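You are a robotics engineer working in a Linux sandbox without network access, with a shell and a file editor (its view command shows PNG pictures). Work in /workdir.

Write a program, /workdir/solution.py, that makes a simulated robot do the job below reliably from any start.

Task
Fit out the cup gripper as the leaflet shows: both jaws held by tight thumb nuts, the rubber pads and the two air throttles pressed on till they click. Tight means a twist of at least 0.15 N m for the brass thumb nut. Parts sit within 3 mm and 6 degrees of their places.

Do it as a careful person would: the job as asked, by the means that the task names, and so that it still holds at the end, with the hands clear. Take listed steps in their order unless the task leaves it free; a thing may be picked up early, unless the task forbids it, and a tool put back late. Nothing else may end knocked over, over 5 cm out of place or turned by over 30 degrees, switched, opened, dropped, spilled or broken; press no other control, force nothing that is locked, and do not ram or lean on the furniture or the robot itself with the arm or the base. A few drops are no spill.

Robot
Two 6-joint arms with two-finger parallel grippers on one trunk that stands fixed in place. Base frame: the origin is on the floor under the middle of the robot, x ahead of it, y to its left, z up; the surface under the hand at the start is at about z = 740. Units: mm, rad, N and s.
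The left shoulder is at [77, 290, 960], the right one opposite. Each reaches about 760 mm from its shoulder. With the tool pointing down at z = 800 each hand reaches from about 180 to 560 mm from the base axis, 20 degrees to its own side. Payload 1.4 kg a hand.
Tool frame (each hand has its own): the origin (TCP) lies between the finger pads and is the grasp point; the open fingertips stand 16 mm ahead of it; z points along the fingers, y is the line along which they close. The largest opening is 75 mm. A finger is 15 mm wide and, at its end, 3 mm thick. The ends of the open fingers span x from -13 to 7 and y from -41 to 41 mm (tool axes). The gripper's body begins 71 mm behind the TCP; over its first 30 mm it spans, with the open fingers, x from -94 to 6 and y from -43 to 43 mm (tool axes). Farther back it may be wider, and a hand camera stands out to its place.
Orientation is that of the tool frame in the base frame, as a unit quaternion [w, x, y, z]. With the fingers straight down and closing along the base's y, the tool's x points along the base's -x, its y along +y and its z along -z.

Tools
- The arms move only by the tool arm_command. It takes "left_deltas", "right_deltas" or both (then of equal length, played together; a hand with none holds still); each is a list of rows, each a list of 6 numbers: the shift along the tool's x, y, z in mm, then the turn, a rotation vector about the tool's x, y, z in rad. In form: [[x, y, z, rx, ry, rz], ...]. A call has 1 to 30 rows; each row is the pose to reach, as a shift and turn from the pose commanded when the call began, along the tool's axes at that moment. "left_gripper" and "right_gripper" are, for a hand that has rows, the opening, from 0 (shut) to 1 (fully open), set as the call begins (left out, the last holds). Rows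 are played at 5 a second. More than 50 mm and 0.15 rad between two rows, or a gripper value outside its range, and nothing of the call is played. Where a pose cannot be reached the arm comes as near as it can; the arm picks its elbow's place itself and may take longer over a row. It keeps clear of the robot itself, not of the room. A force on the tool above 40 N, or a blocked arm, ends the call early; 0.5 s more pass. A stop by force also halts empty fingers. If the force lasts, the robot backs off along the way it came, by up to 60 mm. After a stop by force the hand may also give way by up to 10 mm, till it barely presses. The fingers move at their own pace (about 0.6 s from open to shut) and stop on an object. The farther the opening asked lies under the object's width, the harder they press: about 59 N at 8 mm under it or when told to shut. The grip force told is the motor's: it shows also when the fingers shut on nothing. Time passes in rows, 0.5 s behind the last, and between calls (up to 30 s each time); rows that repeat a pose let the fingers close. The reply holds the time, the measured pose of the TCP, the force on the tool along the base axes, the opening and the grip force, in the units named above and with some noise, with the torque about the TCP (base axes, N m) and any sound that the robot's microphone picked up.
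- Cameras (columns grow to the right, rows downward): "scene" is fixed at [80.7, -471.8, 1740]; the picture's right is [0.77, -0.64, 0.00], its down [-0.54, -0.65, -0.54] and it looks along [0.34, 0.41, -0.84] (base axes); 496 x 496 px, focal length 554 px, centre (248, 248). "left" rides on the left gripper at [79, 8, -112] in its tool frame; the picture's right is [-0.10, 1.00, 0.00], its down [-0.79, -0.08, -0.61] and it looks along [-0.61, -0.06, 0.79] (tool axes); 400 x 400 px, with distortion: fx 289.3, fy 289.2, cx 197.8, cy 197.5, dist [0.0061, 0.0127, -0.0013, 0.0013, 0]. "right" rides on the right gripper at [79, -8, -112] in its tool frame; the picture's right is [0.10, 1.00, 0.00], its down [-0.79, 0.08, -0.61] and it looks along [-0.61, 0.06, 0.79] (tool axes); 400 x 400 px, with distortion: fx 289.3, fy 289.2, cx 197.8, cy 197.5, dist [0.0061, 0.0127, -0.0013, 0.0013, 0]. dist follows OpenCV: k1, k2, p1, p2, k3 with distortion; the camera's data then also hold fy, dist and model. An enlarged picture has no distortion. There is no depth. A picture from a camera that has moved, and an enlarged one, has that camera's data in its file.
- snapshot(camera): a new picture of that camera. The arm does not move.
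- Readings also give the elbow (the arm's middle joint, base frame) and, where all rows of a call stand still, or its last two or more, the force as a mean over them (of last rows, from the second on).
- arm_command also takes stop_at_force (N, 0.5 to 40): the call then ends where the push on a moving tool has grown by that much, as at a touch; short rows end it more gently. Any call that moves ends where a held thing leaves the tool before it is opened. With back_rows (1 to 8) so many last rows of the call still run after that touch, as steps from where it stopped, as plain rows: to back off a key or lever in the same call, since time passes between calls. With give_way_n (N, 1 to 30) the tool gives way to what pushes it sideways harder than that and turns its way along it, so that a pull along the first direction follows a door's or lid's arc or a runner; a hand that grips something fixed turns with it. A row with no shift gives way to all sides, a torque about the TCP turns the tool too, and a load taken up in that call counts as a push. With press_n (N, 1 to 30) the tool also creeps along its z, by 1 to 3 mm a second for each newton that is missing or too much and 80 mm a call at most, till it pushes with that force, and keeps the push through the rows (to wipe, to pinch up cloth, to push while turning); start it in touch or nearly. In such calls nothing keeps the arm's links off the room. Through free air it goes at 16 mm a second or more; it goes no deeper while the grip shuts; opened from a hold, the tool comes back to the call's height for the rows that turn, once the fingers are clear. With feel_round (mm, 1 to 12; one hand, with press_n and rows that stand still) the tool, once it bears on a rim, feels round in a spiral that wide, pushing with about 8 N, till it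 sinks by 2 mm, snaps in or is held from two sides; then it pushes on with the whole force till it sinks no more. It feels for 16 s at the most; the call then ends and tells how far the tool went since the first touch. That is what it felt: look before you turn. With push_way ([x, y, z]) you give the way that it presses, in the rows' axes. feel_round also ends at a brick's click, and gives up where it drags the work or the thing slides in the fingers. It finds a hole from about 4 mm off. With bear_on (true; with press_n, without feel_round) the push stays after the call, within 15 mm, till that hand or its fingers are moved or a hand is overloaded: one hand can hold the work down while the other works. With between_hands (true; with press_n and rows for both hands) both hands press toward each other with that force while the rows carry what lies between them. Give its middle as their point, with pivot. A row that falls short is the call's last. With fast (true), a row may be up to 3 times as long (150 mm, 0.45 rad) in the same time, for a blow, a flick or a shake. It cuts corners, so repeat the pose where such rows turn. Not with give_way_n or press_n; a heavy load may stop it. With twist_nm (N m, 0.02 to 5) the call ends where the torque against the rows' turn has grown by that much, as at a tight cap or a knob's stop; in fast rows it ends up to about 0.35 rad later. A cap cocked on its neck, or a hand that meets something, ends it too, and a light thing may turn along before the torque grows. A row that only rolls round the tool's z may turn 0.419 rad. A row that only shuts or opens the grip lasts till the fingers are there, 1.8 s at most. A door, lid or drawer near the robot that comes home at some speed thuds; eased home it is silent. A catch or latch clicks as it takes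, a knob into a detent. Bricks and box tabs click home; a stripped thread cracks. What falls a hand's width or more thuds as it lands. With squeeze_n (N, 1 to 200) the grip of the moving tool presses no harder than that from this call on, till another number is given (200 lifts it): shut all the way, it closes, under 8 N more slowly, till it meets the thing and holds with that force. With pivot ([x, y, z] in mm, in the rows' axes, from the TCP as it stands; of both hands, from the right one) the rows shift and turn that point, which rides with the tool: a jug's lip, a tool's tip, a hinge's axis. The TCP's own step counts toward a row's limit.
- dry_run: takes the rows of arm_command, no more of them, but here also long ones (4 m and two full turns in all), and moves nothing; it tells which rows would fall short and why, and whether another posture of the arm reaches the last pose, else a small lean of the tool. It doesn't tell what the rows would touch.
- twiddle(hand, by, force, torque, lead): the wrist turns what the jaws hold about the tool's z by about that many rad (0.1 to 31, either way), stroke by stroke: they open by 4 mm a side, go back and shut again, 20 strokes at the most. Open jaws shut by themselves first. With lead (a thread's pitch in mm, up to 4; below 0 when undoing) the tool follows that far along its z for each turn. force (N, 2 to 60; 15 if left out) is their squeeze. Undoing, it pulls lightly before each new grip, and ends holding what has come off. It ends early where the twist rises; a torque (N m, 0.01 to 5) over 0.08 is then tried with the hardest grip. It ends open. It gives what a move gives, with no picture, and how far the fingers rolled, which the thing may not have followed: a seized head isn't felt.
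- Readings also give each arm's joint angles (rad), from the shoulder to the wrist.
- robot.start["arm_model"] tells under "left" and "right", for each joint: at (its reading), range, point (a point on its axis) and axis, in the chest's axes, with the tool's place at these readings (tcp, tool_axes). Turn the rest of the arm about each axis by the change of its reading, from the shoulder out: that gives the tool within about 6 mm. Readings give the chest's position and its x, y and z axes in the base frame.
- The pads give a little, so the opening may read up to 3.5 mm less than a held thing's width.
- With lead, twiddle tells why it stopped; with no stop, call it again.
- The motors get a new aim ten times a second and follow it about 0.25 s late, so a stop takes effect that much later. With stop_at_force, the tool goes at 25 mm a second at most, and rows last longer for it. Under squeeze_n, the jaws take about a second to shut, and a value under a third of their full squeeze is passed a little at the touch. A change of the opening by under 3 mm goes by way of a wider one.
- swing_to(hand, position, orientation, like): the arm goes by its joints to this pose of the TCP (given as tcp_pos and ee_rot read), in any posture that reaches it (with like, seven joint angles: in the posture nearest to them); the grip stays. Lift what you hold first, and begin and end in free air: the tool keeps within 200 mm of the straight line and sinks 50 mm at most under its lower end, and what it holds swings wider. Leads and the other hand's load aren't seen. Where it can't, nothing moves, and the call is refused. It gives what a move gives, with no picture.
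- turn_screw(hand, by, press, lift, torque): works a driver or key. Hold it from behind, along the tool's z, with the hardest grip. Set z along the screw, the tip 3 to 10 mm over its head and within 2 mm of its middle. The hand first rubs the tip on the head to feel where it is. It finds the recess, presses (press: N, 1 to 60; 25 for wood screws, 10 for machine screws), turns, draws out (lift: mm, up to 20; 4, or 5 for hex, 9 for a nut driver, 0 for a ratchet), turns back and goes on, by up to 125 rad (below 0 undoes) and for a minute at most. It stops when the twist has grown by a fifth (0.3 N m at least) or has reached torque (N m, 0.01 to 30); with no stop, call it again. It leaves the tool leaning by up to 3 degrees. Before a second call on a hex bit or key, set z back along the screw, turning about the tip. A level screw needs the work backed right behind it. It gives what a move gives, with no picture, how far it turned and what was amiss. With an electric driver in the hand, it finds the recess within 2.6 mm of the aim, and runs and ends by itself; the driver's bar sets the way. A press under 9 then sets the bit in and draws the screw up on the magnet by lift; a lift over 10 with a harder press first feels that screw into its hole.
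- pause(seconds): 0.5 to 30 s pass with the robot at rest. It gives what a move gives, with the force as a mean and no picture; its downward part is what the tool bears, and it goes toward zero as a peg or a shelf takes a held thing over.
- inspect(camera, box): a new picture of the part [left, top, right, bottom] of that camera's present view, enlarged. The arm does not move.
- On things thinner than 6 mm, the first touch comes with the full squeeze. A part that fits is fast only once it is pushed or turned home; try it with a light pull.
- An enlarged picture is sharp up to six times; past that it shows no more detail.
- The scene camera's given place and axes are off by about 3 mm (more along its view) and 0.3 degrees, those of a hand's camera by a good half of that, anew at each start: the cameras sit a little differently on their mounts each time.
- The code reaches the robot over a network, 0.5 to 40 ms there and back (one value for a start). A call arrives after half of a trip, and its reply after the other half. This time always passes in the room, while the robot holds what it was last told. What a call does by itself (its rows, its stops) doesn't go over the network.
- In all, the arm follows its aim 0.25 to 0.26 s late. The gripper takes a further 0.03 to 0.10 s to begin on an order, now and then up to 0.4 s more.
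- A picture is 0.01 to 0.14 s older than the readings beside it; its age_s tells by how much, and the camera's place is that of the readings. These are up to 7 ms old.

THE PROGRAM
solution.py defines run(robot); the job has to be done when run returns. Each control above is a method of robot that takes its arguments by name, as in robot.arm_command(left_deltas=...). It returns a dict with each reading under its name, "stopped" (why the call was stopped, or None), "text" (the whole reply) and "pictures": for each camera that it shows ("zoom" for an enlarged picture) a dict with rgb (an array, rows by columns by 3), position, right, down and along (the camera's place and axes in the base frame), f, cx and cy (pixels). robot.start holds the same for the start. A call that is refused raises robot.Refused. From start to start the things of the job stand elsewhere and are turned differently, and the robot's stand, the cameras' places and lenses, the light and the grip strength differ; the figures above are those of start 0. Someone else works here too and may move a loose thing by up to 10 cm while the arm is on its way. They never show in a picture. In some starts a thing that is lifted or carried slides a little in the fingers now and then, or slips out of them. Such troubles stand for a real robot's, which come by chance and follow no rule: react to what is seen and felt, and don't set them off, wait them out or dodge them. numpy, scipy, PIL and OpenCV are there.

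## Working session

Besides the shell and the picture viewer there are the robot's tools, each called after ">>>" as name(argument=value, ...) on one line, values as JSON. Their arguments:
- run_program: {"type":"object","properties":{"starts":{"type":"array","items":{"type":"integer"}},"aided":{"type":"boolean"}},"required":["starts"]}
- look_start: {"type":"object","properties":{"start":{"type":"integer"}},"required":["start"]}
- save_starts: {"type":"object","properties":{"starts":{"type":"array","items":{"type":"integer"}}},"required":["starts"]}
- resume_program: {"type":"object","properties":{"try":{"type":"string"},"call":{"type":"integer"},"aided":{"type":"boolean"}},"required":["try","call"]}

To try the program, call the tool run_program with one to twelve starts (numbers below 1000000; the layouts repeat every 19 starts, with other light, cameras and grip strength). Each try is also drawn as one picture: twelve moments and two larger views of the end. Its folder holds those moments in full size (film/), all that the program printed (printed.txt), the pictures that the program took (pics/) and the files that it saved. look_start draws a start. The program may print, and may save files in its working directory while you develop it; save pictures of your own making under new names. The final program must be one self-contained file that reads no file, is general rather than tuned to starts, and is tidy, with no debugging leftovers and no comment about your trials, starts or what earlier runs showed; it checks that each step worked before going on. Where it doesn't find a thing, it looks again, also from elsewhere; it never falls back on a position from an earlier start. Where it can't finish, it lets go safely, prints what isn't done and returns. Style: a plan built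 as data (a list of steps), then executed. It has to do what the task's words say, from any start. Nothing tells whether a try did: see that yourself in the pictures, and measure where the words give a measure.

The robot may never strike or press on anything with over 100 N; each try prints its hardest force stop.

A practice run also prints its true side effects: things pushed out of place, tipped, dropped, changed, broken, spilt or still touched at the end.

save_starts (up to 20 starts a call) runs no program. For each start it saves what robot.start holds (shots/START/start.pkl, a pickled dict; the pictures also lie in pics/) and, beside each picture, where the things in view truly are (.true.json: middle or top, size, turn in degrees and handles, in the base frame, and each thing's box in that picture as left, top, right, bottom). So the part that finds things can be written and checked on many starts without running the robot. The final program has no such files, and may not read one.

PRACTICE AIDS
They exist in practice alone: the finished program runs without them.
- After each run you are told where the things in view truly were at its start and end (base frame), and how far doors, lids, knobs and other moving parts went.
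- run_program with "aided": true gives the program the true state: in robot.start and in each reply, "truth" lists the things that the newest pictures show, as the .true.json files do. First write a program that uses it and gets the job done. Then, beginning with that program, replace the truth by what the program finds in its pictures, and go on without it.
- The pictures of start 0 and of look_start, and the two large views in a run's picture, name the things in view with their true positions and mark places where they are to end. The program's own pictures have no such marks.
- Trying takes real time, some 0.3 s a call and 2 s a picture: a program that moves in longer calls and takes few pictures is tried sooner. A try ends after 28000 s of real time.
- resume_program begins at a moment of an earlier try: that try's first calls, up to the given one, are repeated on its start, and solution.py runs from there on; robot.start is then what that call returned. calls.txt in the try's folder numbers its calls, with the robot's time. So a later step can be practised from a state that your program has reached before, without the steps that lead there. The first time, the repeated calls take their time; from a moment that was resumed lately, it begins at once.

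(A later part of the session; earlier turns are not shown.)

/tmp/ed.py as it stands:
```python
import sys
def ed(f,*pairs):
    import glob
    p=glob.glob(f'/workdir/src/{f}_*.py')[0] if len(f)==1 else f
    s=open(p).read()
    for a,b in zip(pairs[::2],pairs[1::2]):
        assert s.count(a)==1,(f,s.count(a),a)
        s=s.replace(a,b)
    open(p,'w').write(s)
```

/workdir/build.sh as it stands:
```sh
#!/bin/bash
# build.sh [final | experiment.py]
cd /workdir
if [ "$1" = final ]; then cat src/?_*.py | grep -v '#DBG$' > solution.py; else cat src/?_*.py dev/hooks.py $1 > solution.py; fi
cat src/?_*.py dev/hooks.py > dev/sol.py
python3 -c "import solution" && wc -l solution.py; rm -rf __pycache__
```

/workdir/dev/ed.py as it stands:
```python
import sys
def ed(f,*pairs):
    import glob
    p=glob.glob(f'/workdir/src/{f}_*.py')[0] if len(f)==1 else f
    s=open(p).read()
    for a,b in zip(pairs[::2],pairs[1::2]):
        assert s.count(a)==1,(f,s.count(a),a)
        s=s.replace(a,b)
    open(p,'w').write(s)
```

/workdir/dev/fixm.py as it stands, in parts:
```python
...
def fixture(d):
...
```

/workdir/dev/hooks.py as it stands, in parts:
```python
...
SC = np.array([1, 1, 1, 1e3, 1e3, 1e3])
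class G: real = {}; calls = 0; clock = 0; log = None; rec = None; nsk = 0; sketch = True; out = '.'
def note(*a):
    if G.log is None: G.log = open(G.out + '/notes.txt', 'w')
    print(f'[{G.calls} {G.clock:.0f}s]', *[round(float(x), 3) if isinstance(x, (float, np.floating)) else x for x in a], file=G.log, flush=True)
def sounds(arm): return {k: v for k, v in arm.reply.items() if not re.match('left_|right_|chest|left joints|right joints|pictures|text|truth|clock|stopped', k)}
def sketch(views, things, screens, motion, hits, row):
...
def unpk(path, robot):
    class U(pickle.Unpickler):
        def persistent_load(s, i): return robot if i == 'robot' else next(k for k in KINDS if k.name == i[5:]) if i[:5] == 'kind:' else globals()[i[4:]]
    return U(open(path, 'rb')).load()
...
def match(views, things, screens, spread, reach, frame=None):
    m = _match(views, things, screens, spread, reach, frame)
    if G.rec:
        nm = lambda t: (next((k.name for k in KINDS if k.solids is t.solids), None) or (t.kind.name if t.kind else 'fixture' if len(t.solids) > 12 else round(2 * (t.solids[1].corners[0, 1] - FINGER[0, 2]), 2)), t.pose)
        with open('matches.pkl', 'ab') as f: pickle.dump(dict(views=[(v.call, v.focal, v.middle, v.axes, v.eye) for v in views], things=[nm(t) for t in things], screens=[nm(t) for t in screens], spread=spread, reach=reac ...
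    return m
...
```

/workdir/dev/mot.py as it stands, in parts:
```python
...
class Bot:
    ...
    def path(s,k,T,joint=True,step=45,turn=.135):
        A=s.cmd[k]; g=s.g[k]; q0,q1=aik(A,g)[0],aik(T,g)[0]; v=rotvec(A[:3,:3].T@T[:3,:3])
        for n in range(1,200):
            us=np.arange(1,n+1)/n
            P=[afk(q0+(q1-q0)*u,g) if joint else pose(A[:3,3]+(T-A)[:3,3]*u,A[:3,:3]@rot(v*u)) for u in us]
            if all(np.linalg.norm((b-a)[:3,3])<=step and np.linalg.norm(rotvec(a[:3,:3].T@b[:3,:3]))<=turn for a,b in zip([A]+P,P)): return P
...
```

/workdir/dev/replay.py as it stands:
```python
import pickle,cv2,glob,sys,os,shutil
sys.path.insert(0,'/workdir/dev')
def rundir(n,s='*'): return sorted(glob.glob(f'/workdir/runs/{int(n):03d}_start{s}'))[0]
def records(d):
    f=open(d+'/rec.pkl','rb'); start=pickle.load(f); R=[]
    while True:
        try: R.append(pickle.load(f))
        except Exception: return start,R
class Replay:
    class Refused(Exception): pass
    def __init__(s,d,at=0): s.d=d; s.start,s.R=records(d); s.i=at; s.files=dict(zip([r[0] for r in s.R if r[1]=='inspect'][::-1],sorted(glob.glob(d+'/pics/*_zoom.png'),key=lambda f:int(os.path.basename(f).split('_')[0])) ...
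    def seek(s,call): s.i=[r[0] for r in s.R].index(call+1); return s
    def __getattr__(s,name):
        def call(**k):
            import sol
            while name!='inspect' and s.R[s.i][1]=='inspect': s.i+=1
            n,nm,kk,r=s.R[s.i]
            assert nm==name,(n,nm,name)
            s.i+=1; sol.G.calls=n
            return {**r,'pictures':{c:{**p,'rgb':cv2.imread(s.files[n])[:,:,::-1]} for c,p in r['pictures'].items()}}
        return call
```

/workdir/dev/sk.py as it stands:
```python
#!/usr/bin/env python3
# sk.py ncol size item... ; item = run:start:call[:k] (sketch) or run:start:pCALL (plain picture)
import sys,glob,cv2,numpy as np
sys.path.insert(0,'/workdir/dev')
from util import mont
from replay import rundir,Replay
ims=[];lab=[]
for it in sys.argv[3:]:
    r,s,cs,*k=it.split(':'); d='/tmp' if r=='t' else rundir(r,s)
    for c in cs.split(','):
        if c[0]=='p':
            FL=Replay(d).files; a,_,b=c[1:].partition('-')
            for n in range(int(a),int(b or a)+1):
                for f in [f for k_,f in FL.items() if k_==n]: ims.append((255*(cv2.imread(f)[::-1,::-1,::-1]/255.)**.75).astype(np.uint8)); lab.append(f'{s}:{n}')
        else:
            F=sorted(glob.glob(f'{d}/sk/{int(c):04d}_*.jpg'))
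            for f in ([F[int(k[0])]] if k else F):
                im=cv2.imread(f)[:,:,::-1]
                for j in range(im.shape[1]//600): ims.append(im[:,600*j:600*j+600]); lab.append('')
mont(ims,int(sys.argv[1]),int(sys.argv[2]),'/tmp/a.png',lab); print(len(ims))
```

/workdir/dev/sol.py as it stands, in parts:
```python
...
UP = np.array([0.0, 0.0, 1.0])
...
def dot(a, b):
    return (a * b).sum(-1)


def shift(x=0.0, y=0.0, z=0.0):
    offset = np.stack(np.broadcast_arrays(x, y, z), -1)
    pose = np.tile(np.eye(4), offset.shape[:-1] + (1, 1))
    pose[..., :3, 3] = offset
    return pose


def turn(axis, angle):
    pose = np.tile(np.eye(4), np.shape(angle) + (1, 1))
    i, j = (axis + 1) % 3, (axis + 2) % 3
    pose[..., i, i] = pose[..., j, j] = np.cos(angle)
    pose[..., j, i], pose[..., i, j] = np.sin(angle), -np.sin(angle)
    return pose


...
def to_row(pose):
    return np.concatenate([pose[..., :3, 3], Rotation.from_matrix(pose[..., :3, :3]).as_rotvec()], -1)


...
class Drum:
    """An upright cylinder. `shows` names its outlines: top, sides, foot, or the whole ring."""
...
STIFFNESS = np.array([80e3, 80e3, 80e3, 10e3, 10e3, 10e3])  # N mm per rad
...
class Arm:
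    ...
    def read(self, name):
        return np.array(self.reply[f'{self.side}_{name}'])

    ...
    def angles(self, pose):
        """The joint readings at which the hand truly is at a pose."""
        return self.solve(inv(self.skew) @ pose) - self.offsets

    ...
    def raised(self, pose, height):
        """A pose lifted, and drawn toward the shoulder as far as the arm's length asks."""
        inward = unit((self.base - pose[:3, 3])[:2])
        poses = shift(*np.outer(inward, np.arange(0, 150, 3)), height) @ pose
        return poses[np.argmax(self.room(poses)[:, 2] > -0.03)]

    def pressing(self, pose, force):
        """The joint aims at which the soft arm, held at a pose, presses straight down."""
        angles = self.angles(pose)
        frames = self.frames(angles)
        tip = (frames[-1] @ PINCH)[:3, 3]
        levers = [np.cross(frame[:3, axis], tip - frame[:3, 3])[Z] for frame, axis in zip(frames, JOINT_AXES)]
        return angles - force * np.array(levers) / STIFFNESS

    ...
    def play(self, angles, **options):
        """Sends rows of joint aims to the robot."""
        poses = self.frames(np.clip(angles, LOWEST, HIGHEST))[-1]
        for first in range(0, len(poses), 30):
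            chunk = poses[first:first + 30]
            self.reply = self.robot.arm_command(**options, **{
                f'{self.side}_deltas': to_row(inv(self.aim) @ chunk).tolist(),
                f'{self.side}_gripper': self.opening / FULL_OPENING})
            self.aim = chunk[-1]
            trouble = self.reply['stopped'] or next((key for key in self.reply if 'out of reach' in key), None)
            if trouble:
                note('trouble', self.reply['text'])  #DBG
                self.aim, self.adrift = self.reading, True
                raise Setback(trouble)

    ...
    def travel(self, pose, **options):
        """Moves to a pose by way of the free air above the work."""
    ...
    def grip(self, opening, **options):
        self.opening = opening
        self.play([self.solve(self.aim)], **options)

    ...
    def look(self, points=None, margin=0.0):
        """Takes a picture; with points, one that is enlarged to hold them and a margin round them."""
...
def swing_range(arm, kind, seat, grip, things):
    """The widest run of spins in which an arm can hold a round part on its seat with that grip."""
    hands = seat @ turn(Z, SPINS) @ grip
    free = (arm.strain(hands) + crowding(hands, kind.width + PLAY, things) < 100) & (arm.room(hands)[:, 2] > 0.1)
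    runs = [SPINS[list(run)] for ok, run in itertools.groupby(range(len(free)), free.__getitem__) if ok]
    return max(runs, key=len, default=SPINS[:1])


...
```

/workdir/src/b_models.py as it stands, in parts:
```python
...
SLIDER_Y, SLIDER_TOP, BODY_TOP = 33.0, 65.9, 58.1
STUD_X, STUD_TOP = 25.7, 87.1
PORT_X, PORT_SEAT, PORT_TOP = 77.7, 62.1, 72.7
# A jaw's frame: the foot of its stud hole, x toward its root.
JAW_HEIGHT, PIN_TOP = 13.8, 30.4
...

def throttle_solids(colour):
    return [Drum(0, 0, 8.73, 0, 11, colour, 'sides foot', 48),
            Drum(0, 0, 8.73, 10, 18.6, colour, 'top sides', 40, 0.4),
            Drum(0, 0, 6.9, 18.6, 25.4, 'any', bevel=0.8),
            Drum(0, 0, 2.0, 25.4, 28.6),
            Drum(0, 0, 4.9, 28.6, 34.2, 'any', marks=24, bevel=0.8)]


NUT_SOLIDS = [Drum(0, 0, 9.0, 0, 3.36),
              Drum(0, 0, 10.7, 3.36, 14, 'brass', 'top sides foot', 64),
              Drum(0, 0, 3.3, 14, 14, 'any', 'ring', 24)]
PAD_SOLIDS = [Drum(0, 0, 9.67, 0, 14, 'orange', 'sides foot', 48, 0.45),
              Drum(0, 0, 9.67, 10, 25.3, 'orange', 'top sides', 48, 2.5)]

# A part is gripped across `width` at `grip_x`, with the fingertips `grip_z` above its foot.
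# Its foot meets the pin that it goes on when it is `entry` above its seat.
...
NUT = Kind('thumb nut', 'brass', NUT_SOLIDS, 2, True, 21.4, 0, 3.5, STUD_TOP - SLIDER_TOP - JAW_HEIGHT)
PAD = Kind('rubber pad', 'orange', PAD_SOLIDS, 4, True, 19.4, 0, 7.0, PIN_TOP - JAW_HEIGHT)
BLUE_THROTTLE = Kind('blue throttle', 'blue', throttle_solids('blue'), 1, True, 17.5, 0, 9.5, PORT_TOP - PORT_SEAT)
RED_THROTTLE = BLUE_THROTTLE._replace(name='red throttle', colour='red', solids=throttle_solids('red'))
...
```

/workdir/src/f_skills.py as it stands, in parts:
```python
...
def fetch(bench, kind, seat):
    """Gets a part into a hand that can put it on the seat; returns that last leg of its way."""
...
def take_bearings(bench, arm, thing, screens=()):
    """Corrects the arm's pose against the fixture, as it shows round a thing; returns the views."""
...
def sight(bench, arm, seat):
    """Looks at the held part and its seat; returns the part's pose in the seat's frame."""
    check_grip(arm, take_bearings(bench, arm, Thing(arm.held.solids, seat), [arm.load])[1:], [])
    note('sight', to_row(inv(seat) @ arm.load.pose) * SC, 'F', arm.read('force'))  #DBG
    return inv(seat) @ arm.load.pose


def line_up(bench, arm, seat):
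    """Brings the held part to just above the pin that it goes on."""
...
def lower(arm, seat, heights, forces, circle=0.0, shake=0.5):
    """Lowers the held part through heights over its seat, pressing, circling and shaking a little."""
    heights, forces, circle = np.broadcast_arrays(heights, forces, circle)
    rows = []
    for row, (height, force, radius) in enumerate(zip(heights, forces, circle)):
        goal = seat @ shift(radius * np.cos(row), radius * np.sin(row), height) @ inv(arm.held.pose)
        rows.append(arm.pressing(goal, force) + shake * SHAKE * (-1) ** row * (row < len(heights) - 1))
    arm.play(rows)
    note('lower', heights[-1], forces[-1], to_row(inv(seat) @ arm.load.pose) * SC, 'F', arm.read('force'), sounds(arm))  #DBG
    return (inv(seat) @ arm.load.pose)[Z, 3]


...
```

```bash
cd /workdir; ls runs | tail -1; grep -v "] bearings\|] held" runs/014*/notes.txt | cut -c1-200
```

```text
014_start0
[179 189s] found rubber pad [429.82 214.1  754.34] 0.001
[180 189s] leg rubber pad [1.38 3.76] left tilt 0.4 from [429.61 214.21 741.69] -0.174 to [472.2  -14.56 819.48] -0.692 True
[182 192s] pick 0 miss [  0.84   1.04 -36.2 ] part [430.53 213.94 740.08   0.01   0.01  -0.17]
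[184 196s] pick 1 miss [-0.09 -0.85  0.5 ] part [429.93 212.98 739.94   0.01   0.01  -0.17]
[185 197s] gripped 18.2 59.1
[188 201s] CHECKPOINT hover pad
[190 201s] sight [-0.5   2.58 32.42  3.44 -4.68  3.42] F [0.4 0.2 0.7]
[193 205s] sight [-0.54 -1.02 20.88 -0.43  1.82 -2.19] F [-0.7  1.2  0.1]
[194 208s] lower 11.6 0 [ 0.3  -0.57 16.35 -1.77 -7.58  0.79] F [-5.5  3.9  0.5] {}
[196 208s] sight [ 0.55 -0.86 16.83  0.39 -8.59  1.02] F [-5.5  3.9  0.5]
[197 209s] lower 16.826 2.0 [-2.32 -0.4  12.91  1.52 11.74 -1.32] F [0.2 0.  1.3] {}
[199 209s] sight [-2.43 -0.1  12.87  2.88 12.55  0.52] F [0.2 0.  1.3]
[200 211s] lower 12.871 4.0 [-3.94  1.95  3.44  6.75 20.48 -2.58] F [-0.2  0.5 -0.7] {}
[202 211s] sight [-5.15  0.24  6.    4.18 25.77 -0.48] F [-0.2  0.5 -0.7]
[203 213s] lower 5.999 7.0 [-5.31  0.53  2.8   5.32 22.01  1.66] F [ 2.4 -0.6  6.6] {'heard': 'snap'}
[205 213s] sight [-5.53  0.36  4.29  4.32 22.36  2.35] F [ 2.4 -0.6  6.6]
[206 214s] lower 4.295 10.0 [-5.92 -0.14  3.19  2.85 21.76  0.14] F [-1.  -0.4 10.3] {}
[208 214s] sight [-5.57  0.37  4.12  3.95 19.87  1.38] F [-1.  -0.4 10.3]
[209 216s] lower 4.124 13.0 [-6.38  0.39  3.44  2.79 23.63 -0.75] F [-2.4  0.6 12.7] {}
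[211 216s] sight [-5.64  0.37  4.21  3.97 20.78  0.05] F [-2.4  0.6 12.7]
[212 218s] lower 4.212 16.0 [-6.26  0.41  3.02  3.22 22.59 -0.08] F [-0.2 -0.5 17.1] {}
[214 218s] sight [-5.67  0.37  4.15  5.15 21.2  -0.75] F [-0.2 -0.5 17.1]
[215 220s] lower 4.146 0.0 [-2.42 -0.05  8.46  4.31  5.62  2.26] F [-3.1  1.9  1.1] {}
[215 220s] CHECKPOINT pressed pad
[219 223s] seated [-4.59  0.29  4.09 14.02 17.31  1.09]
[223 230s] found red throttle [ 624.72 -146.83  761.11] -0.0
[223 230s] leg red throttle [128.62   5.  ] right tilt 0.788 from [ 624.6  -146.93  744.01] 0.349 to [638.96  -6.83 802.1 ] 0.533 True
[225 233s] pick 0 miss [  1.79  -2.04 -49.97] part [ 626.76 -147.57  742.09   -0.      0.01    0.33]
[227 237s] pick 1 miss [-0.85  1.36 -0.53] part [ 625.92 -146.34  741.54   -0.      0.01    0.27]
[228 238s] gripped 16.2 59.1
[231 242s] CHECKPOINT hover red
[233 242s] sight [-0.38 -1.64 27.69 -4.33 -7.   -1.78] F [-0.6 -0.8  0.1]
[236 246s] sight [-1.99  0.98 11.93  2.21  8.86 -0.26] F [0.8 0.6 0.8]
[239 249s] sight [-0.1  -0.29 17.46 -1.16  1.88  0.06] F [6.3 2.8 0.3]
[240 251s] lower 5.6 0 [  2.84   0.    11.29  -1.54 -15.6    1.26] F [2.  1.1 2.2] {}
[242 251s] sight [  3.01  -0.17  11.86  -1.23 -17.51  -1.69] F [2.  1.1 2.2]
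[243 253s] lower 11.864 2.0 [-2.71 -0.98  9.96 -0.85 11.04 -1.75] F [5.2 1.7 3.1] {}
[245 253s] sight [-2.4   0.24  9.88 -0.56  9.43  0.06] F [5.2 1.7 3.1]
[246 255s] lower 9.882 4.0 [-3.4   0.04  0.45 -1.32 14.2  -0.74] F [1.3 1.3 2.8] {'heard': 'snap'}
[248 255s] sight [-2.98 -0.37  1.07 -1.62 12.44 -1.53] F [1.3 1.3 2.8]
[249 256s] lower 1.071 7.0 [-4.    0.07 -0.86 -0.58 16.77 -1.6 ] F [0.8 0.4 7.9] {}
[251 256s] sight [-3.08 -0.35  1.05 -1.07 11.37 -2.53] F [0.8 0.4 7.9]
[252 258s] lower 1.049 10.0 [-3.59 -0.7  -0.06 -3.62 11.98 -1.49] F [ 0.6  1.1 11.7] {}
[254 258s] sight [-3.06 -0.37  1.03 -1.79 10.13 -0.86] F [ 0.6  1.1 11.7]
[255 260s] trouble clock: 260.5
left_tcp_pos: [297.7, 437.4, 959.3]
left_ee_rot: [0.065, -0.296, 0.953, 0.016]
left_force: [-0.7, 0.1, -0.1]
left_torque: [0.03, -0.01, -0.02]
left_width: 37.0
left_grasp_force: 0.0
left_joint angles: [-0.536, 0.056, 0.0, 1.836, 1.117, 1.571, 0.066]
left_elbow: [89.5, 317.9, 1223.1]
right_tcp_pos: [633.2, -15.8, 832.0]
right_ee_rot: [0.354, -0.262, 0.891, 0.112]
right_force: [-1.3, 0.3, 2.6]
right_torque: [0.01, -0.02, -0.03]
right_width: 16.2
right_grasp_force: 59.0
right_joint angles: [0.44, 1.121, 0.0, 0.841, 0.424, 1.466, -0.089]
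right_elbow: [295.6, -189.4, 1075.3]
right joints allow a turn about the tool's z of: [2.094, -1.92]
chest position: [-0.3, 0.2, 959.9]
chest axes: [[1.0, 0.0, 0.0001], [0.0, 1.0, 0.0], [-0.0001, 0.0, 1.0]]
stops so far: 1
stopped in row 4 (right hand): the arm was blocked; the commanded pose is now the measured one
[255 260s] stopped in row 4 (right hand): the arm was blocked; the commanded pose is now the measured one
[255 260s] CHECKPOINT pressed red
[259 263s] seated [-2.74 -0.33  1.51 -1.84  9.44  1.28]
[264 269s] found thumb nut [ 448.18 -279.26  750.17] -0.001
[266 269s] leg thumb nut [16.13 10.1 ] right tilt 0.703 from [ 448.08 -279.25  743.17] -0.525 to [586.96  -7.31 819.7 ] 1.231 True
[268 273s] pick 0 miss [  1.35   3.12 -26.55] part [ 449.9  -276.83  740.25   -0.01    0.02   -0.53]
[270 277s] pick 1 miss [ 0.45 -0.12  0.42] part [ 450.44 -277.7   740.29   -0.01    0.01   -0.52]
[271 278s] gripped 20.6 58.6
[276 285s] sight [-2.73 -1.47 20.3   1.18 -3.15 -9.05] F [8.4 2.5 0.8]
[279 288s] sight [-0.46  0.28  5.7  -4.29  2.73  9.53] F [3.9 1.3 0.3]
[279 288s] CHECKPOINT nut lined up
[280 291s] lower 2.4 0 [-0.64 -0.09  5.22 -4.03  0.49 -2.77] F [2.7 0.4 1.7] {'stops so far': 1}
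[282 291s] sight [-0.32  0.18  5.68 -3.95 -2.26 -0.08] F [2.7 0.4 1.7]
[283 293s] lower 5.679 3.0 [-0.34  1.1   4.21  2.26  6.53 -0.22] F [-8.5 -2.7  2. ] {'stops so far': 1}
[285 293s] sight [-0.24  0.11  5.69 -1.06  2.32  0.01] F [-8.5 -2.7  2. ]
[285 293s] span 1.396
[286 296s] turned [0.1  0.11 0.02] [-1.6 -2.  -1.3] 20.5 {'stops so far': 1}
[288 296s] sight [-1.34 -0.26  6.2   1.51 12.66 -3.43] F [-1.6 -2.  -1.3]
[289 297s] open [-0.51 -1.72  5.33 -1.95  8.61 -4.66]
[290 299s] back [ 0.02  0.   -0.02] [ 0.7  1.  -1.2] [-0.02  0.18  6.63 -1.97 -3.4  -6.17]
[292 300s] grip 20.5 16.8
[293 303s] turned [ 0.19 -0.07  0.07] [-1.5 -2.3 -0.1] 20.5 {'stops so far': 1}
[295 303s] sight [  1.7    0.32   5.12   2.79 -11.03   1.48] F [-1.5 -2.3 -0.1]
[296 304s] open [ 1.33 -0.14  5.3   3.31 -9.1  -0.45]
[297 307s] back [-0.02  0.03  0.04] [2.6 0.9 0.6] [ 1.07  0.51  8.18 -1.71  0.36 -5.67]
[299 308s] grip 20.4 18.3
[300 310s] turned [ 0.11 -0.02  0.03] [-0.6 -0.6  1.7] 20.3 {'stops so far': 1}
[302 310s] sight [-3.03 -0.44  6.55 -5.98  8.65  4.85] F [-0.6 -0.6  1.7]
[303 312s] open [-3.34 -0.41  6.35 -6.65  8.59  6.73]
[304 314s] back [-0.02  0.    0.03] [-2.3  0.  -0.1] [ 0.67  0.5   8.58 -3.21  4.09  1.6 ]
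[306 316s] grip 18.5 1.9
[307 318s] turned [ 0.05 -0.04  0.  ] [-1.8 -2.2 -0.5] 17.9 {'stops so far': 1}
[309 318s] !! the thumb nut does not sit in the fingers as it was taken
[310 320s] open [ 2.6  -1.05  6.8   1.49 -8.35 -4.47]
[311 322s] back [0.02 0.01 0.02] [-2.3 -1.  -0.3] [ 0.28  1.66 11.32  0.51  1.92 -0.96]
[313 323s] grip 17.9 0.0
[314 326s] turned [ 0.04  0.   -0.02] [-1.9 -1.3 -0.7] 17.9 {'stops so far': 1}
[316 326s] !! the thumb nut does not sit in the fingers as it was taken
[317 327s] open [ 1.48  1.05 12.49 14.2  -5.83  4.65]
[318 329s] back [-0.01 -0.03 -0.01] [ 1.1 -0.5 -0.1] [-0.23  1.26 11.82 -2.07  1.88 -2.36]
[320 330s] grip 18.0 0.0
[321 333s] turned [0.03 0.   0.01] [-3.1 -2.5  0.4] 18.0 {'stops so far': 1}
[323 333s] !! the thumb nut does not sit in the fingers as it was taken
[324 335s] open [-0.05 -1.61 11.06 -3.51  3.82 -2.5 ]
[325 338s] back [-0.05 -0.03 -0.01] [-3.4 -0.3 -0.6] [ 1.66  1.09 15.21 -2.26 -6.46 -0.11]
[327 338s] grip 17.8 0.1
[328 341s] turned [ 0.03 -0.05 -0.02] [-9.  -6.7  0. ] 17.8 {'stops so far': 1}
[330 341s] !! the thumb nut does not sit in the fingers as it was taken
[331 342s] open [-0.04  0.1  10.89 -3.04 -4.31 -3.34]
[332 345s] back [ 0.02 -0.03  0.  ] [-2.4 -1.2 -0.8] [ 0.48  0.96 15.84 -7.16 -5.34 -2.51]
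[334 346s] grip 17.9 0.1
[335 348s] turned [0.03 0.03 0.01] [-2.6 -2.1 -0.8] 17.9 {'stops so far': 1}
[337 348s] !! the thumb nut does not sit in the fingers as it was taken
[338 350s] open [ 1.73 -1.3  14.33  1.16 -1.75  2.06]
[339 352s] back [-0.02  0.03  0.  ] [-1.4 -0.8  0.4] [ 0.46  0.75 15.57 -1.15 -3.91 -2.  ]
[341 353s] grip 17.9 0.0
[341 353s] CHECKPOINT nut 8
[341 353s] cpu 18.295 {'arm_command': 461, 'inspect': 89, 'swing_to': 2}
```

```bash
cd /workdir; dev/sk.py 5 320 14:0:p193,p196,p199,p205,p219,p236,p242,p248,p259,p276,p279,p285,p291,p298,p305,p309,p312,p319,p333,p340; python3 - <<'E'
import cv2
im=cv2.imread('/workdir/runs/014_start0/film.png'); print(im.shape)
E
```

```text
20
(1000, 1280, 3)
```

View /tmp/a.png

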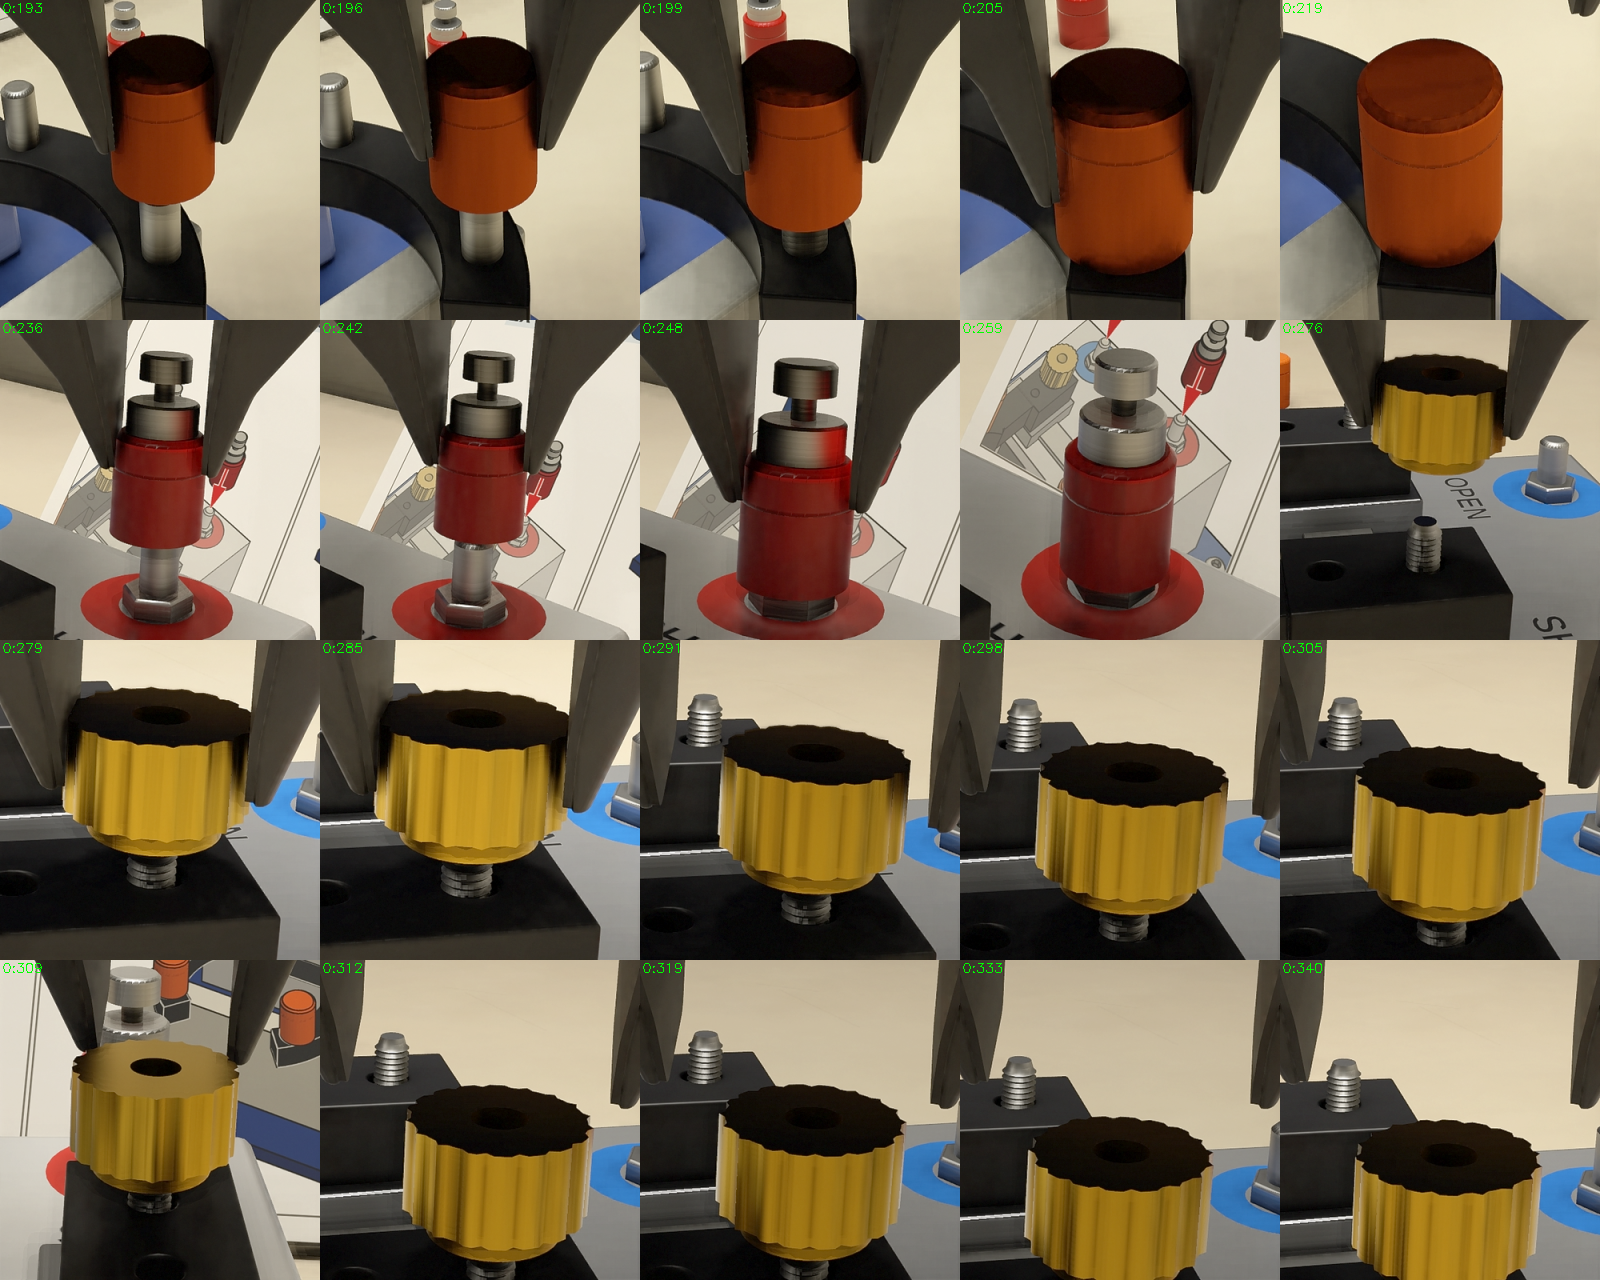

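```bash
cd /workdir/dev; python3 - <<'E'
from ed import ed
s=open('/workdir/src/b_models.py').read()
a=s.index('def throttle_solids'); b=s.index('# A part is gripped')
s=s[:a]+'''def throttle_solids(colour):
    return [Drum(0, 0, 8.92, 0, 11, colour, 'sides foot', 48),
            Drum(0, 0, 8.92, 10, 19.0, colour, 'top sides', 40, 0.4),
            Drum(0, 0, 7.05, 19.0, 26.0, 'any', bevel=0.8),
            Drum(0, 0, 2.5, 26.0, 29.2),
            Drum(0, 0, 5.0, 29.2, 35.0, 'any', marks=24, bevel=0.8)]


NUT_SOLIDS = [Drum(0, 0, 8.0, 0, 3.36),
              Drum(0, 0, 10.7, 3.36, 14, 'brass', 'top sides foot', 64),
              Drum(0, 0, 3.3, 14, 14, 'any', 'ring', 24)]
PAD_SOLIDS = [Drum(0, 0, 10.03, 0, 14, 'orange', 'sides foot', 48, 0.45),
              Drum(0, 0, 10.03, 10, 26.3, 'orange', 'top sides', 48, 2.6)]

'''+s[b:]
s=s.replace('77.7, 62.1, 72.7','77.7, 62.4, 72.7').replace('True, 19.4,','True, 20.0,').replace('True, 17.5,','True, 17.9,')
open('/workdir/src/b_models.py','w').write(s)
ed('d','''presses straight down."""''','''presses with a force."""''','''tip - frame[:3, 3])[Z] for''','''tip - frame[:3, 3]) for''','angles - force * np.array(levers) / STIFFNESS','angles + np.dot(levers, force) / STIFFNESS',"note('trouble', self.reply['text'])","note('trouble', trouble, self.reply.get(trouble), self.read('force'), self.read('joint angles'))")
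ed('f','arm.pressing(goal, force)','arm.pressing(goal, -force * UP)')
ed('/workdir/dev/hooks.py','|clock|stopped','|clock|stop')
E
cat > /tmp/e.py <<'E'
def experiment(robot):
    bench = unpk('/workdir/runs/012_start0/ck/175.pkl', robot)['bench']; G.calls = 175
    seat = bench.fixture.pose @ shift(STUD_X, -SLIDER_Y, SLIDER_TOP + JAW_HEIGHT)
    leg = fetch(bench, NUT, seat); arm, entry = leg.arm, NUT.entry
    arm.travel(arm.raised(leg.end @ inv(arm.held.pose), entry + 14), wait=True)
    line_up(bench, arm, leg.end)
    lower(arm, leg.end, np.linspace(entry + 2, 5, 8), np.linspace(-3, 3, 8).clip(0))
    z = sight(bench, arm, leg.end)[2, 3]
    span = np.ptp(swing_range(arm, NUT, leg.end, leg.grip, bench.built)); note('span', span)
    ease = lambda n: (1 - np.cos(np.arange(1, n + 1) * np.pi / n)) / 2
    nut = arm.load; grip = inv(arm.held.pose); arm.held = None
    def gap():
        try:
            views = take_bearings(bench, arm, nut, [nut])
        except Setback: return 0
        nut.pose = seat @ shift(z=(inv(seat) @ nut.pose)[2, 3])
        m = match(views[1:], [nut], [arm.hand, *bench.built], (.1, .1, 3, .003, .003, .003), 4); nut.pose = m.motion @ nut.pose
        note('GAP', m.quality, to_row(inv(seat) @ nut.pose) * SC, 'hand', to_row(inv(seat) @ arm.pose @ inv(leg.grip)) * SC); return (inv(seat) @ nut.pose)[2, 3]
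    def swing(a0, a1, z, g, F=0, n=7, **k):
        arm.play([arm.pressing(leg.end @ turn(Z, -(a0 + (a1 - a0) * u)) @ shift(z=z) @ g, -F * UP * (u < 1)) for u in ease(n)], fast=True, **k)
        note('swing', a1, arm.read('torque'), arm.read('force'), arm.read('width'), arm.read('grasp_force'), sounds(arm), to_row(inv(leg.end @ turn(Z, -a1)) @ arm.pose @ inv(g)) * SC)
    swing(0, span, z, grip, 2); arm.grip(NUT.width + 9); gap()
    swing(span, 0, 2, leg.grip, n=6); arm.grip(NUT.width - 3.5); swing(0, span, 2, leg.grip, n=6); arm.grip(NUT.width + 6); z = gap()
    swing(span, span / 2, 0, leg.grip, n=5)
    mid = leg.end @ turn(Z, -span / 2)
    for A, F, n in ((8, 1, 6), (8, 2.5, 6), (8, 2.5, 4), (8, 2.5, 8), (11, 2.5, 6), (11, 2.5, 4), (11, 4, 6), (9, 2.5, 6), (9, 2.5, 6), (9, 2.5, 6)):
        th = np.arange(24) * 2 * np.pi / n + np.pi / n
        arm.play([arm.pressing(mid @ shift(A * np.cos(t), 3 * np.sin(t), 0) @ leg.grip, F * np.sin(t) * mid[:3, 1]) for t in th] + [arm.angles(mid @ leg.grip)])
        note('shuffle', A, F, n, sounds(arm)); z0, z = z, gap()
        if z < .5 and z0 - z < .1: break
    a = span / 2
    for under in (3, 3, 3, 3.5, 4.5, 6, 21.4):
        swing(a, 0, -1, leg.grip, n=6); arm.grip(NUT.width - under); a = span
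        swing(0, span / 2, -1, leg.grip, n=5); arm.look(nut.points, 5); swing(span / 2, span, -1, leg.grip, n=5); arm.grip(NUT.width + 9); gap()
E
cd ..; ./build.sh /tmp/e.py
```

```text
1211 solution.py
```

>>> resume_program(try="012_start0", call=175, aided=true)

```text
start 0: the program ran to its end; ended at 337 s after 121 calls; force stops 0; side effects: none; picture: runs/015_start0/film.png
truly, at the start (base frame, mm): left gripper jaw middle [423.0, -113.0, 755.0], turned -101.0 degrees; right gripper jaw middle [410.0, 144.0, 755.0], turned 75.0 degrees; brass thumb nut middle [451.0, -280.0, 747.0], turned 2.0 degrees; brass thumb nut middle [475.0, -397.0, 747.0], turned 121.0 degrees; rubber grip pad middle [374.0, 396.0, 752.0], turned -85.0 degrees; rubber grip pad middle [436.0, 208.0, 752.0], turned -123.0 degrees; rubber grip pad middle [483.0, 233.0, 752.0], turned -88.0 degrees; rubber grip pad middle [589.0, 288.0, 752.0], turned 114.0 degrees; blue air throttle middle [556.0, -444.0, 757.0], turned -81.0 degrees; red air throttle middle [629.0, -151.0, 757.0], turned -8.0 degrees
truly, at the end (base frame, mm): left gripper jaw middle [528.0, 59.0, 821.0], turned -90.0 degrees; right gripper jaw middle [530.0, -22.0, 821.0], turned -86.0 degrees; brass thumb nut middle [588.0, -13.0, 830.0], turned -60.0 degrees; brass thumb nut middle [475.0, -397.0, 747.0], turned 121.0 degrees; rubber grip pad middle [374.0, 396.0, 752.0], turned -85.0 degrees; rubber grip pad middle [436.0, 208.0, 752.0], turned -123.0 degrees; rubber grip pad middle [483.0, 233.0, 752.0], turned -88.0 degrees; rubber grip pad middle [589.0, 288.0, 752.0], turned 114.0 degrees; blue air throttle middle [556.0, -444.0, 757.0], turned -81.0 degrees; red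 air throttle middle [629.0, -151.0, 757.0], turned -8.0 degrees; gripper leaflet middle [797.0, -100.0, 873.0], turned -96.0 degrees
```

```bash
cd /workdir; ls runs | tail -1; grep -v "] bearings\|] held" runs/015*/notes.txt | cut -c1-200; cat > /tmp/t5.py <<'E'
import sys; sys.path.insert(0,'dev')
import replay
s,R=replay.records(replay.rundir(sys.argv[1],sys.argv[2]))
last=None
for n,name,k,r in R:
    if name=='inspect':
        t=[(t['centre'],t['yaw'],t['tilt'],{a:b for a,b in t.items() if a not in('name','centre','yaw','tilt','size','foot_top_z','box')}) for t in r.get('truth',[]) if 'nut' in t['name'] and t['centre'][2]>800]
        if t!=last: print(n,t)
        last=t
E
python3 /tmp/t5.py 15 0
```

```text
015_start0
[178 186s] found thumb nut [ 448.52 -279.12  750.15] -0.001
[180 186s] leg thumb nut [15.91  9.98] right tilt 0.703 from [ 448.42 -279.1   743.15] -0.524 to [586.96  -7.31 819.7 ] 1.231 True
[182 191s] pick 0 miss [  1.06   3.18 -26.78] part [ 450.06 -276.24  740.33   -0.01    0.02   -0.53]
[184 194s] pick 1 miss [ 0.6  -0.89 -0.15] part [ 450.16 -277.07  740.01   -0.01    0.01   -0.53]
[185 195s] gripped 20.8 58.9
[190 202s] sight [-3.89 -2.97 21.99  8.37  0.05 -2.41] F [0.2 0.2 0.8]
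[193 206s] sight [-1.54 -0.5   6.25 -2.52  8.52 -6.56] F [-1.7 -0.7 -2.5]
[196 209s] sight [-1.62 -0.72  6.34 -0.75 11.72  0.24] F [-7.4 -2.6 -2.3]
[197 211s] lower 5.0 3.0 [-2.53 -1.01  4.96 -1.41  8.43 -4.71] F [-6.1 -3.3  3. ] {}
[199 211s] sight [-1.47 -0.57  6.23 -3.51  5.56 -5.98] F [-6.1 -3.3  3. ]
[199 211s] span 1.396
[200 214s] swing 1.396 [0.   0.05 0.03] [-6.  -4.1 -1.2] 20.7 58.8 {} [-0.81  0.13  7.66  4.61  4.35  9.28]
[203 215s] GAP 0.642 [-0.04 -0.11  5.87 -0.53  0.03 -0.  ] hand [  -3.13    0.36    6.45   -6.83   19.36 -158.07]
[204 218s] swing 0 [ 0.   -0.03 -0.05] [-8.2 -3.   0.2] 30.6 0.1 {} [ 0.68  1.    3.49 -4.28 -0.13  2.89]
[206 220s] swing 1.396 [0.01 0.04 0.07] [ 6.4  4.2 -0.1] 20.5 16.9 {} [0.93 1.31 5.53 7.4  1.01 0.45]
[209 222s] GAP 0.725 [ 0.01  0.13  5.74  2.01 -0.56  0.  ] hand [   1.8    -0.23    5.15    5.34    2.76 -178.07]
[210 224s] swing 0.698 [ 0.01 -0.01  0.01] [ 4.9  3.  -0.6] 27.5 0.1 {} [-0.64  1.62 -2.87 -2.44  2.18 -2.76]
[211 229s] shuffle 8 1 6 {}
[213 229s] GAP 0.583 [ 0.05 -0.09  5.33  0.34 -0.97  0.  ] hand [  0.14  -2.79  -3.98   1.73   1.23 517.01]
[214 235s] shuffle 8 2.5 6 {}
[216 235s] GAP 0.717 [-0.04 -0.06  5.22  0.44  0.22  0.  ] hand [ -1.51  -1.25  -3.02  -1.7    7.26 523.12]
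[217 241s] shuffle 8 2.5 4 {}
[219 241s] GAP 0.767 [-0.05 -0.06  5.26  1.41  0.41  0.  ] hand [ -0.9   -1.52  -3.28  -0.92  11.3  521.77]
[220 247s] shuffle 8 2.5 8 {}
[222 247s] GAP 0.617 [-0.06  0.06  5.05  2.2  -0.12  0.  ] hand [ -0.14  -1.88  -3.71  -5.53   8.73 519.89]
[223 253s] shuffle 11 2.5 6 {}
[225 253s] GAP 0.583 [-0.04  0.    4.68  0.13 -1.32  0.  ] hand [ -0.65  -1.13  -3.68  -1.8    3.99 523.22]
[226 259s] shuffle 11 2.5 4 {}
[228 259s] GAP 0.6 [-0.05  0.05  4.68  1.06  0.44  0.  ] hand [ -0.48  -0.61  -3.95  -5.76  11.61 523.41]
[229 265s] shuffle 11 4 6 {}
[231 265s] GAP 0.633 [ 0.07 -0.1   4.42  0.58 -1.25  0.  ] hand [ -0.41  -0.46  -3.83  -3.52   9.34 519.98]
[232 271s] shuffle 9 2.5 6 {}
[234 271s] GAP 0.6 [ 0.04 -0.12  4.29  0.32 -0.25 -0.  ] hand [ -0.47  -2.9   -2.87  -1.47   4.67 524.85]
[235 277s] shuffle 9 2.5 6 {}
[237 277s] GAP 0.667 [-0.04  0.01  4.17  1.31  1.12  0.  ] hand [ -0.03  -1.56  -3.96  -3.53  10.63 522.23]
[238 283s] shuffle 9 2.5 6 {}
[240 283s] GAP 0.658 [-0.01  0.    4.02  2.41 -0.32  0.  ] hand [ -1.54  -1.43  -3.91  -7.25   8.29 517.59]
[241 285s] swing 0 [-0.01  0.02  0.02] [-3.  -0.6  0.3] 27.5 0.2 {} [ 0.89  1.1   1.54 -4.52 -3.38 -4.03]
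[243 288s] swing 0.698 [ 0.11 -0.05  0.08] [-6.1 -4.1  0.3] 20.7 16.9 {} [  2.45  -0.01   1.82  -0.31 -13.82  -0.18]
[245 289s] swing 1.396 [ 0.04 -0.05  0.09] [-4.9 -5.  -0.7] 20.7 17.1 {} [ 2.57 -0.58  2.1   3.67 -3.55 -6.02]
[248 290s] GAP 0.717 [-0.04 -0.01  3.96 -0.32 -1.31  0.  ] hand [   2.84   -0.49    2.41    2.65   -6.03 -181.9 ]
[249 293s] swing 0 [-0.03  0.   -0.02] [-6.  -2.  -0.8] 29.8 0.0 {} [ 1.05  1.38  0.74 -3.67 -1.31  5.29]
[251 295s] swing 0.698 [-0.03  0.08 -0.01] [2.7 1.1 1.7] 20.2 15.2 {} [  2.33   0.36   1.71   0.56 -11.31   3.59]
[253 296s] swing 1.396 [ 0.02 -0.08  0.04] [-3.2 -2.7 -0.3] 20.2 14.8 {} [ 1.81  0.09  1.33  4.32 -7.6   1.53]
[256 298s] GAP 0.617 [-0.02  0.09  3.72  0.72 -0.64  0.  ] hand [   2.15   -0.42    1.54    4.38   -8.81 -174.02]
[257 300s] swing 0 [ 0.   -0.02 -0.04] [-6.  -1.6 -0.4] 30.1 0.0 {} [ 0.29  0.81  1.03  0.99 -0.6  -0.74]
[259 302s] swing 0.698 [-0.05  0.04  0.04] [3.  1.  1.4] 20.3 11.5 {} [  2.47   0.51   1.91   0.94 -11.54   2.14]
[261 304s] swing 1.396 [ 0.03 -0.05  0.05] [-2.9 -3.6 -0.3] 20.3 12.2 {} [ 1.92  0.32  1.83  5.13 -8.39  0.51]
[264 305s] GAP 0.758 [-0.03  0.05  3.54  0.02 -1.58  0.  ] hand [   2.24   -0.39    1.66    2.72   -9.47 -175.28]
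[265 308s] swing 0 [ 0.01 -0.04 -0.06] [-7.9 -2.5 -1.4] 30.7 0.0 {} [ 1.2   1.43  1.06 -0.6  -1.1  -3.96]
[267 310s] swing 0.698 [-0.02  0.02  0.06] [0.8 0.3 1.3] 20.7 19.7 {} [  2.9    0.4    1.76  -0.02 -14.75   8.43]
[269 312s] swing 1.396 [ 0.07 -0.01  0.06] [-6.4 -5.2  0.4] 20.7 18.8 {} [  1.76   0.82   1.67   3.68 -11.05  -0.7 ]
[272 313s] GAP 0.675 [ 0.03  0.21  3.22 -0.11 -0.55  0.  ] hand [   2.79   -0.24    1.87    4.7   -13.24 -176.38]
[273 315s] swing 0 [-0.02 -0.02 -0.02] [-7.  -1.3  0.1] 30.8 0.0 {} [ 0.97  1.    1.05  1.11 -0.98 -2.29]
[275 318s] swing 0.698 [ 0.01 -0.02  0.04] [1.  0.4 1.5] 20.9 28.9 {} [ 2.81  0.42  1.81 -3.32 -8.54  2.14]
[277 319s] swing 1.396 [-0.01 -0.11  0.04] [-7.9 -5.2  0.4] 20.9 27.8 {} [ 1.64  0.65  1.45  2.8  -9.28  5.51]
[280 321s] GAP 0.733 [-0.02 -0.01  3.16  0.79 -1.01  0.  ] hand [   2.18   -0.33    1.73    3.87   -9.84 -167.43]
[281 323s] swing 0 [ 0.02 -0.01 -0.1 ] [-3.4 -0.8 -0.6] 30.0 0.1 {} [ 1.04  1.69  1.73 -6.53  0.34  1.19]
[283 326s] swing 0.698 [-0.06 -0.1   0.1 ] [-1.9 -1.7  0.8] 20.7 35.5 {} [ 2.84  0.43  1.98 -2.29 -8.48  7.84]
[285 328s] swing 1.396 [ 0.15 -0.19  0.06] [-7.8 -6.1  0. ] 20.7 35.4 {} [  2.26   0.44   2.05  -0.76 -11.77   5.1 ]
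[288 329s] GAP 0.633 [-0.05 -0.04  2.98 -0.92 -0.31 -0.  ] hand [   2.68   -0.39    2.36   -1.9   -11.9  -170.79]
[289 331s] swing 0 [ 0.01 -0.04 -0.03] [-8.1 -1.8 -1.1] 30.8 0.1 {} [ 1.43  0.81  1.34 -6.67  0.94  2.3 ]
[291 333s] swing 0.698 [-0.05 -0.09  0.05] [-2.5 -1.4 -0.2] 20.0 58.9 {} [ 2.62  0.29  2.07 -1.41 -4.37 12.92]
[293 335s] swing 1.396 [-0.06 -0.16  0.08] [-6.7 -5.7  0.4] 20.0 59.3 {} [ 1.74  0.81  2.05  2.74 -9.84  5.05]
[296 337s] GAP 0.725 [ 0.02  0.12  2.85  1.59 -0.67  0.  ] hand [   2.52   -0.34    2.8     2.54  -10.31 -166.84]
[296 337s] cpu 12.485 {'arm_command': 411, 'inspect': 65}
177 []
189 [([589.0, -16.0, 849.0], 102.0, 0, {})]
192 [([588.0, -13.0, 833.0], 101.0, 0, {})]
195 [([588.0, -13.0, 833.0], 102.0, 0, {})]
198 [([588.0, -13.0, 833.0], 101.0, 0, {})]
202 [([588.0, -13.0, 833.0], 22.0, 0, {})]
208 [([588.0, -13.0, 833.0], -60.0, 0, {})]
212 [([588.0, -13.0, 832.0], -106.0, 0, {})]
215 [([588.0, -13.0, 832.0], -146.0, 0, {})]
218 [([588.0, -13.0, 832.0], -176.0, 0, {})]
221 [([588.0, -13.0, 832.0], 146.0, 0, {})]
224 [([588.0, -13.0, 832.0], 78.0, 0, {})]
227 [([588.0, -13.0, 832.0], 10.0, 0, {})]
230 [([588.0, -13.0, 831.0], -77.0, 0, {})]
233 [([588.0, -13.0, 831.0], -132.0, 0, {})]
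236 [([588.0, -13.0, 831.0], -170.0, 0, {})]
239 [([588.0, -13.0, 831.0], 136.0, 0, {})]
244 [([588.0, -13.0, 831.0], 96.0, 0, {})]
247 [([588.0, -13.0, 831.0], 55.0, 0, {})]
252 [([588.0, -13.0, 831.0], 14.0, 0, {})]
255 [([588.0, -13.0, 831.0], -27.0, 0, {})]
260 [([588.0, -13.0, 830.0], -62.0, 0, {})]
263 [([588.0, -13.0, 830.0], -101.0, 0, {})]
268 [([588.0, -13.0, 830.0], -139.0, 0, {})]
271 [([588.0, -13.0, 830.0], -178.0, 0, {})]
276 [([588.0, -13.0, 830.0], 142.0, 0, {})]
279 [([588.0, -13.0, 830.0], 102.0, 0, {})]
284 [([588.0, -13.0, 830.0], 63.0, 0, {})]
287 [([588.0, -13.0, 830.0], 22.0, 0, {})]
292 [([588.0, -13.0, 830.0], -19.0, 0, {})]
295 [([588.0, -13.0, 830.0], -60.0, 0, {})]
```

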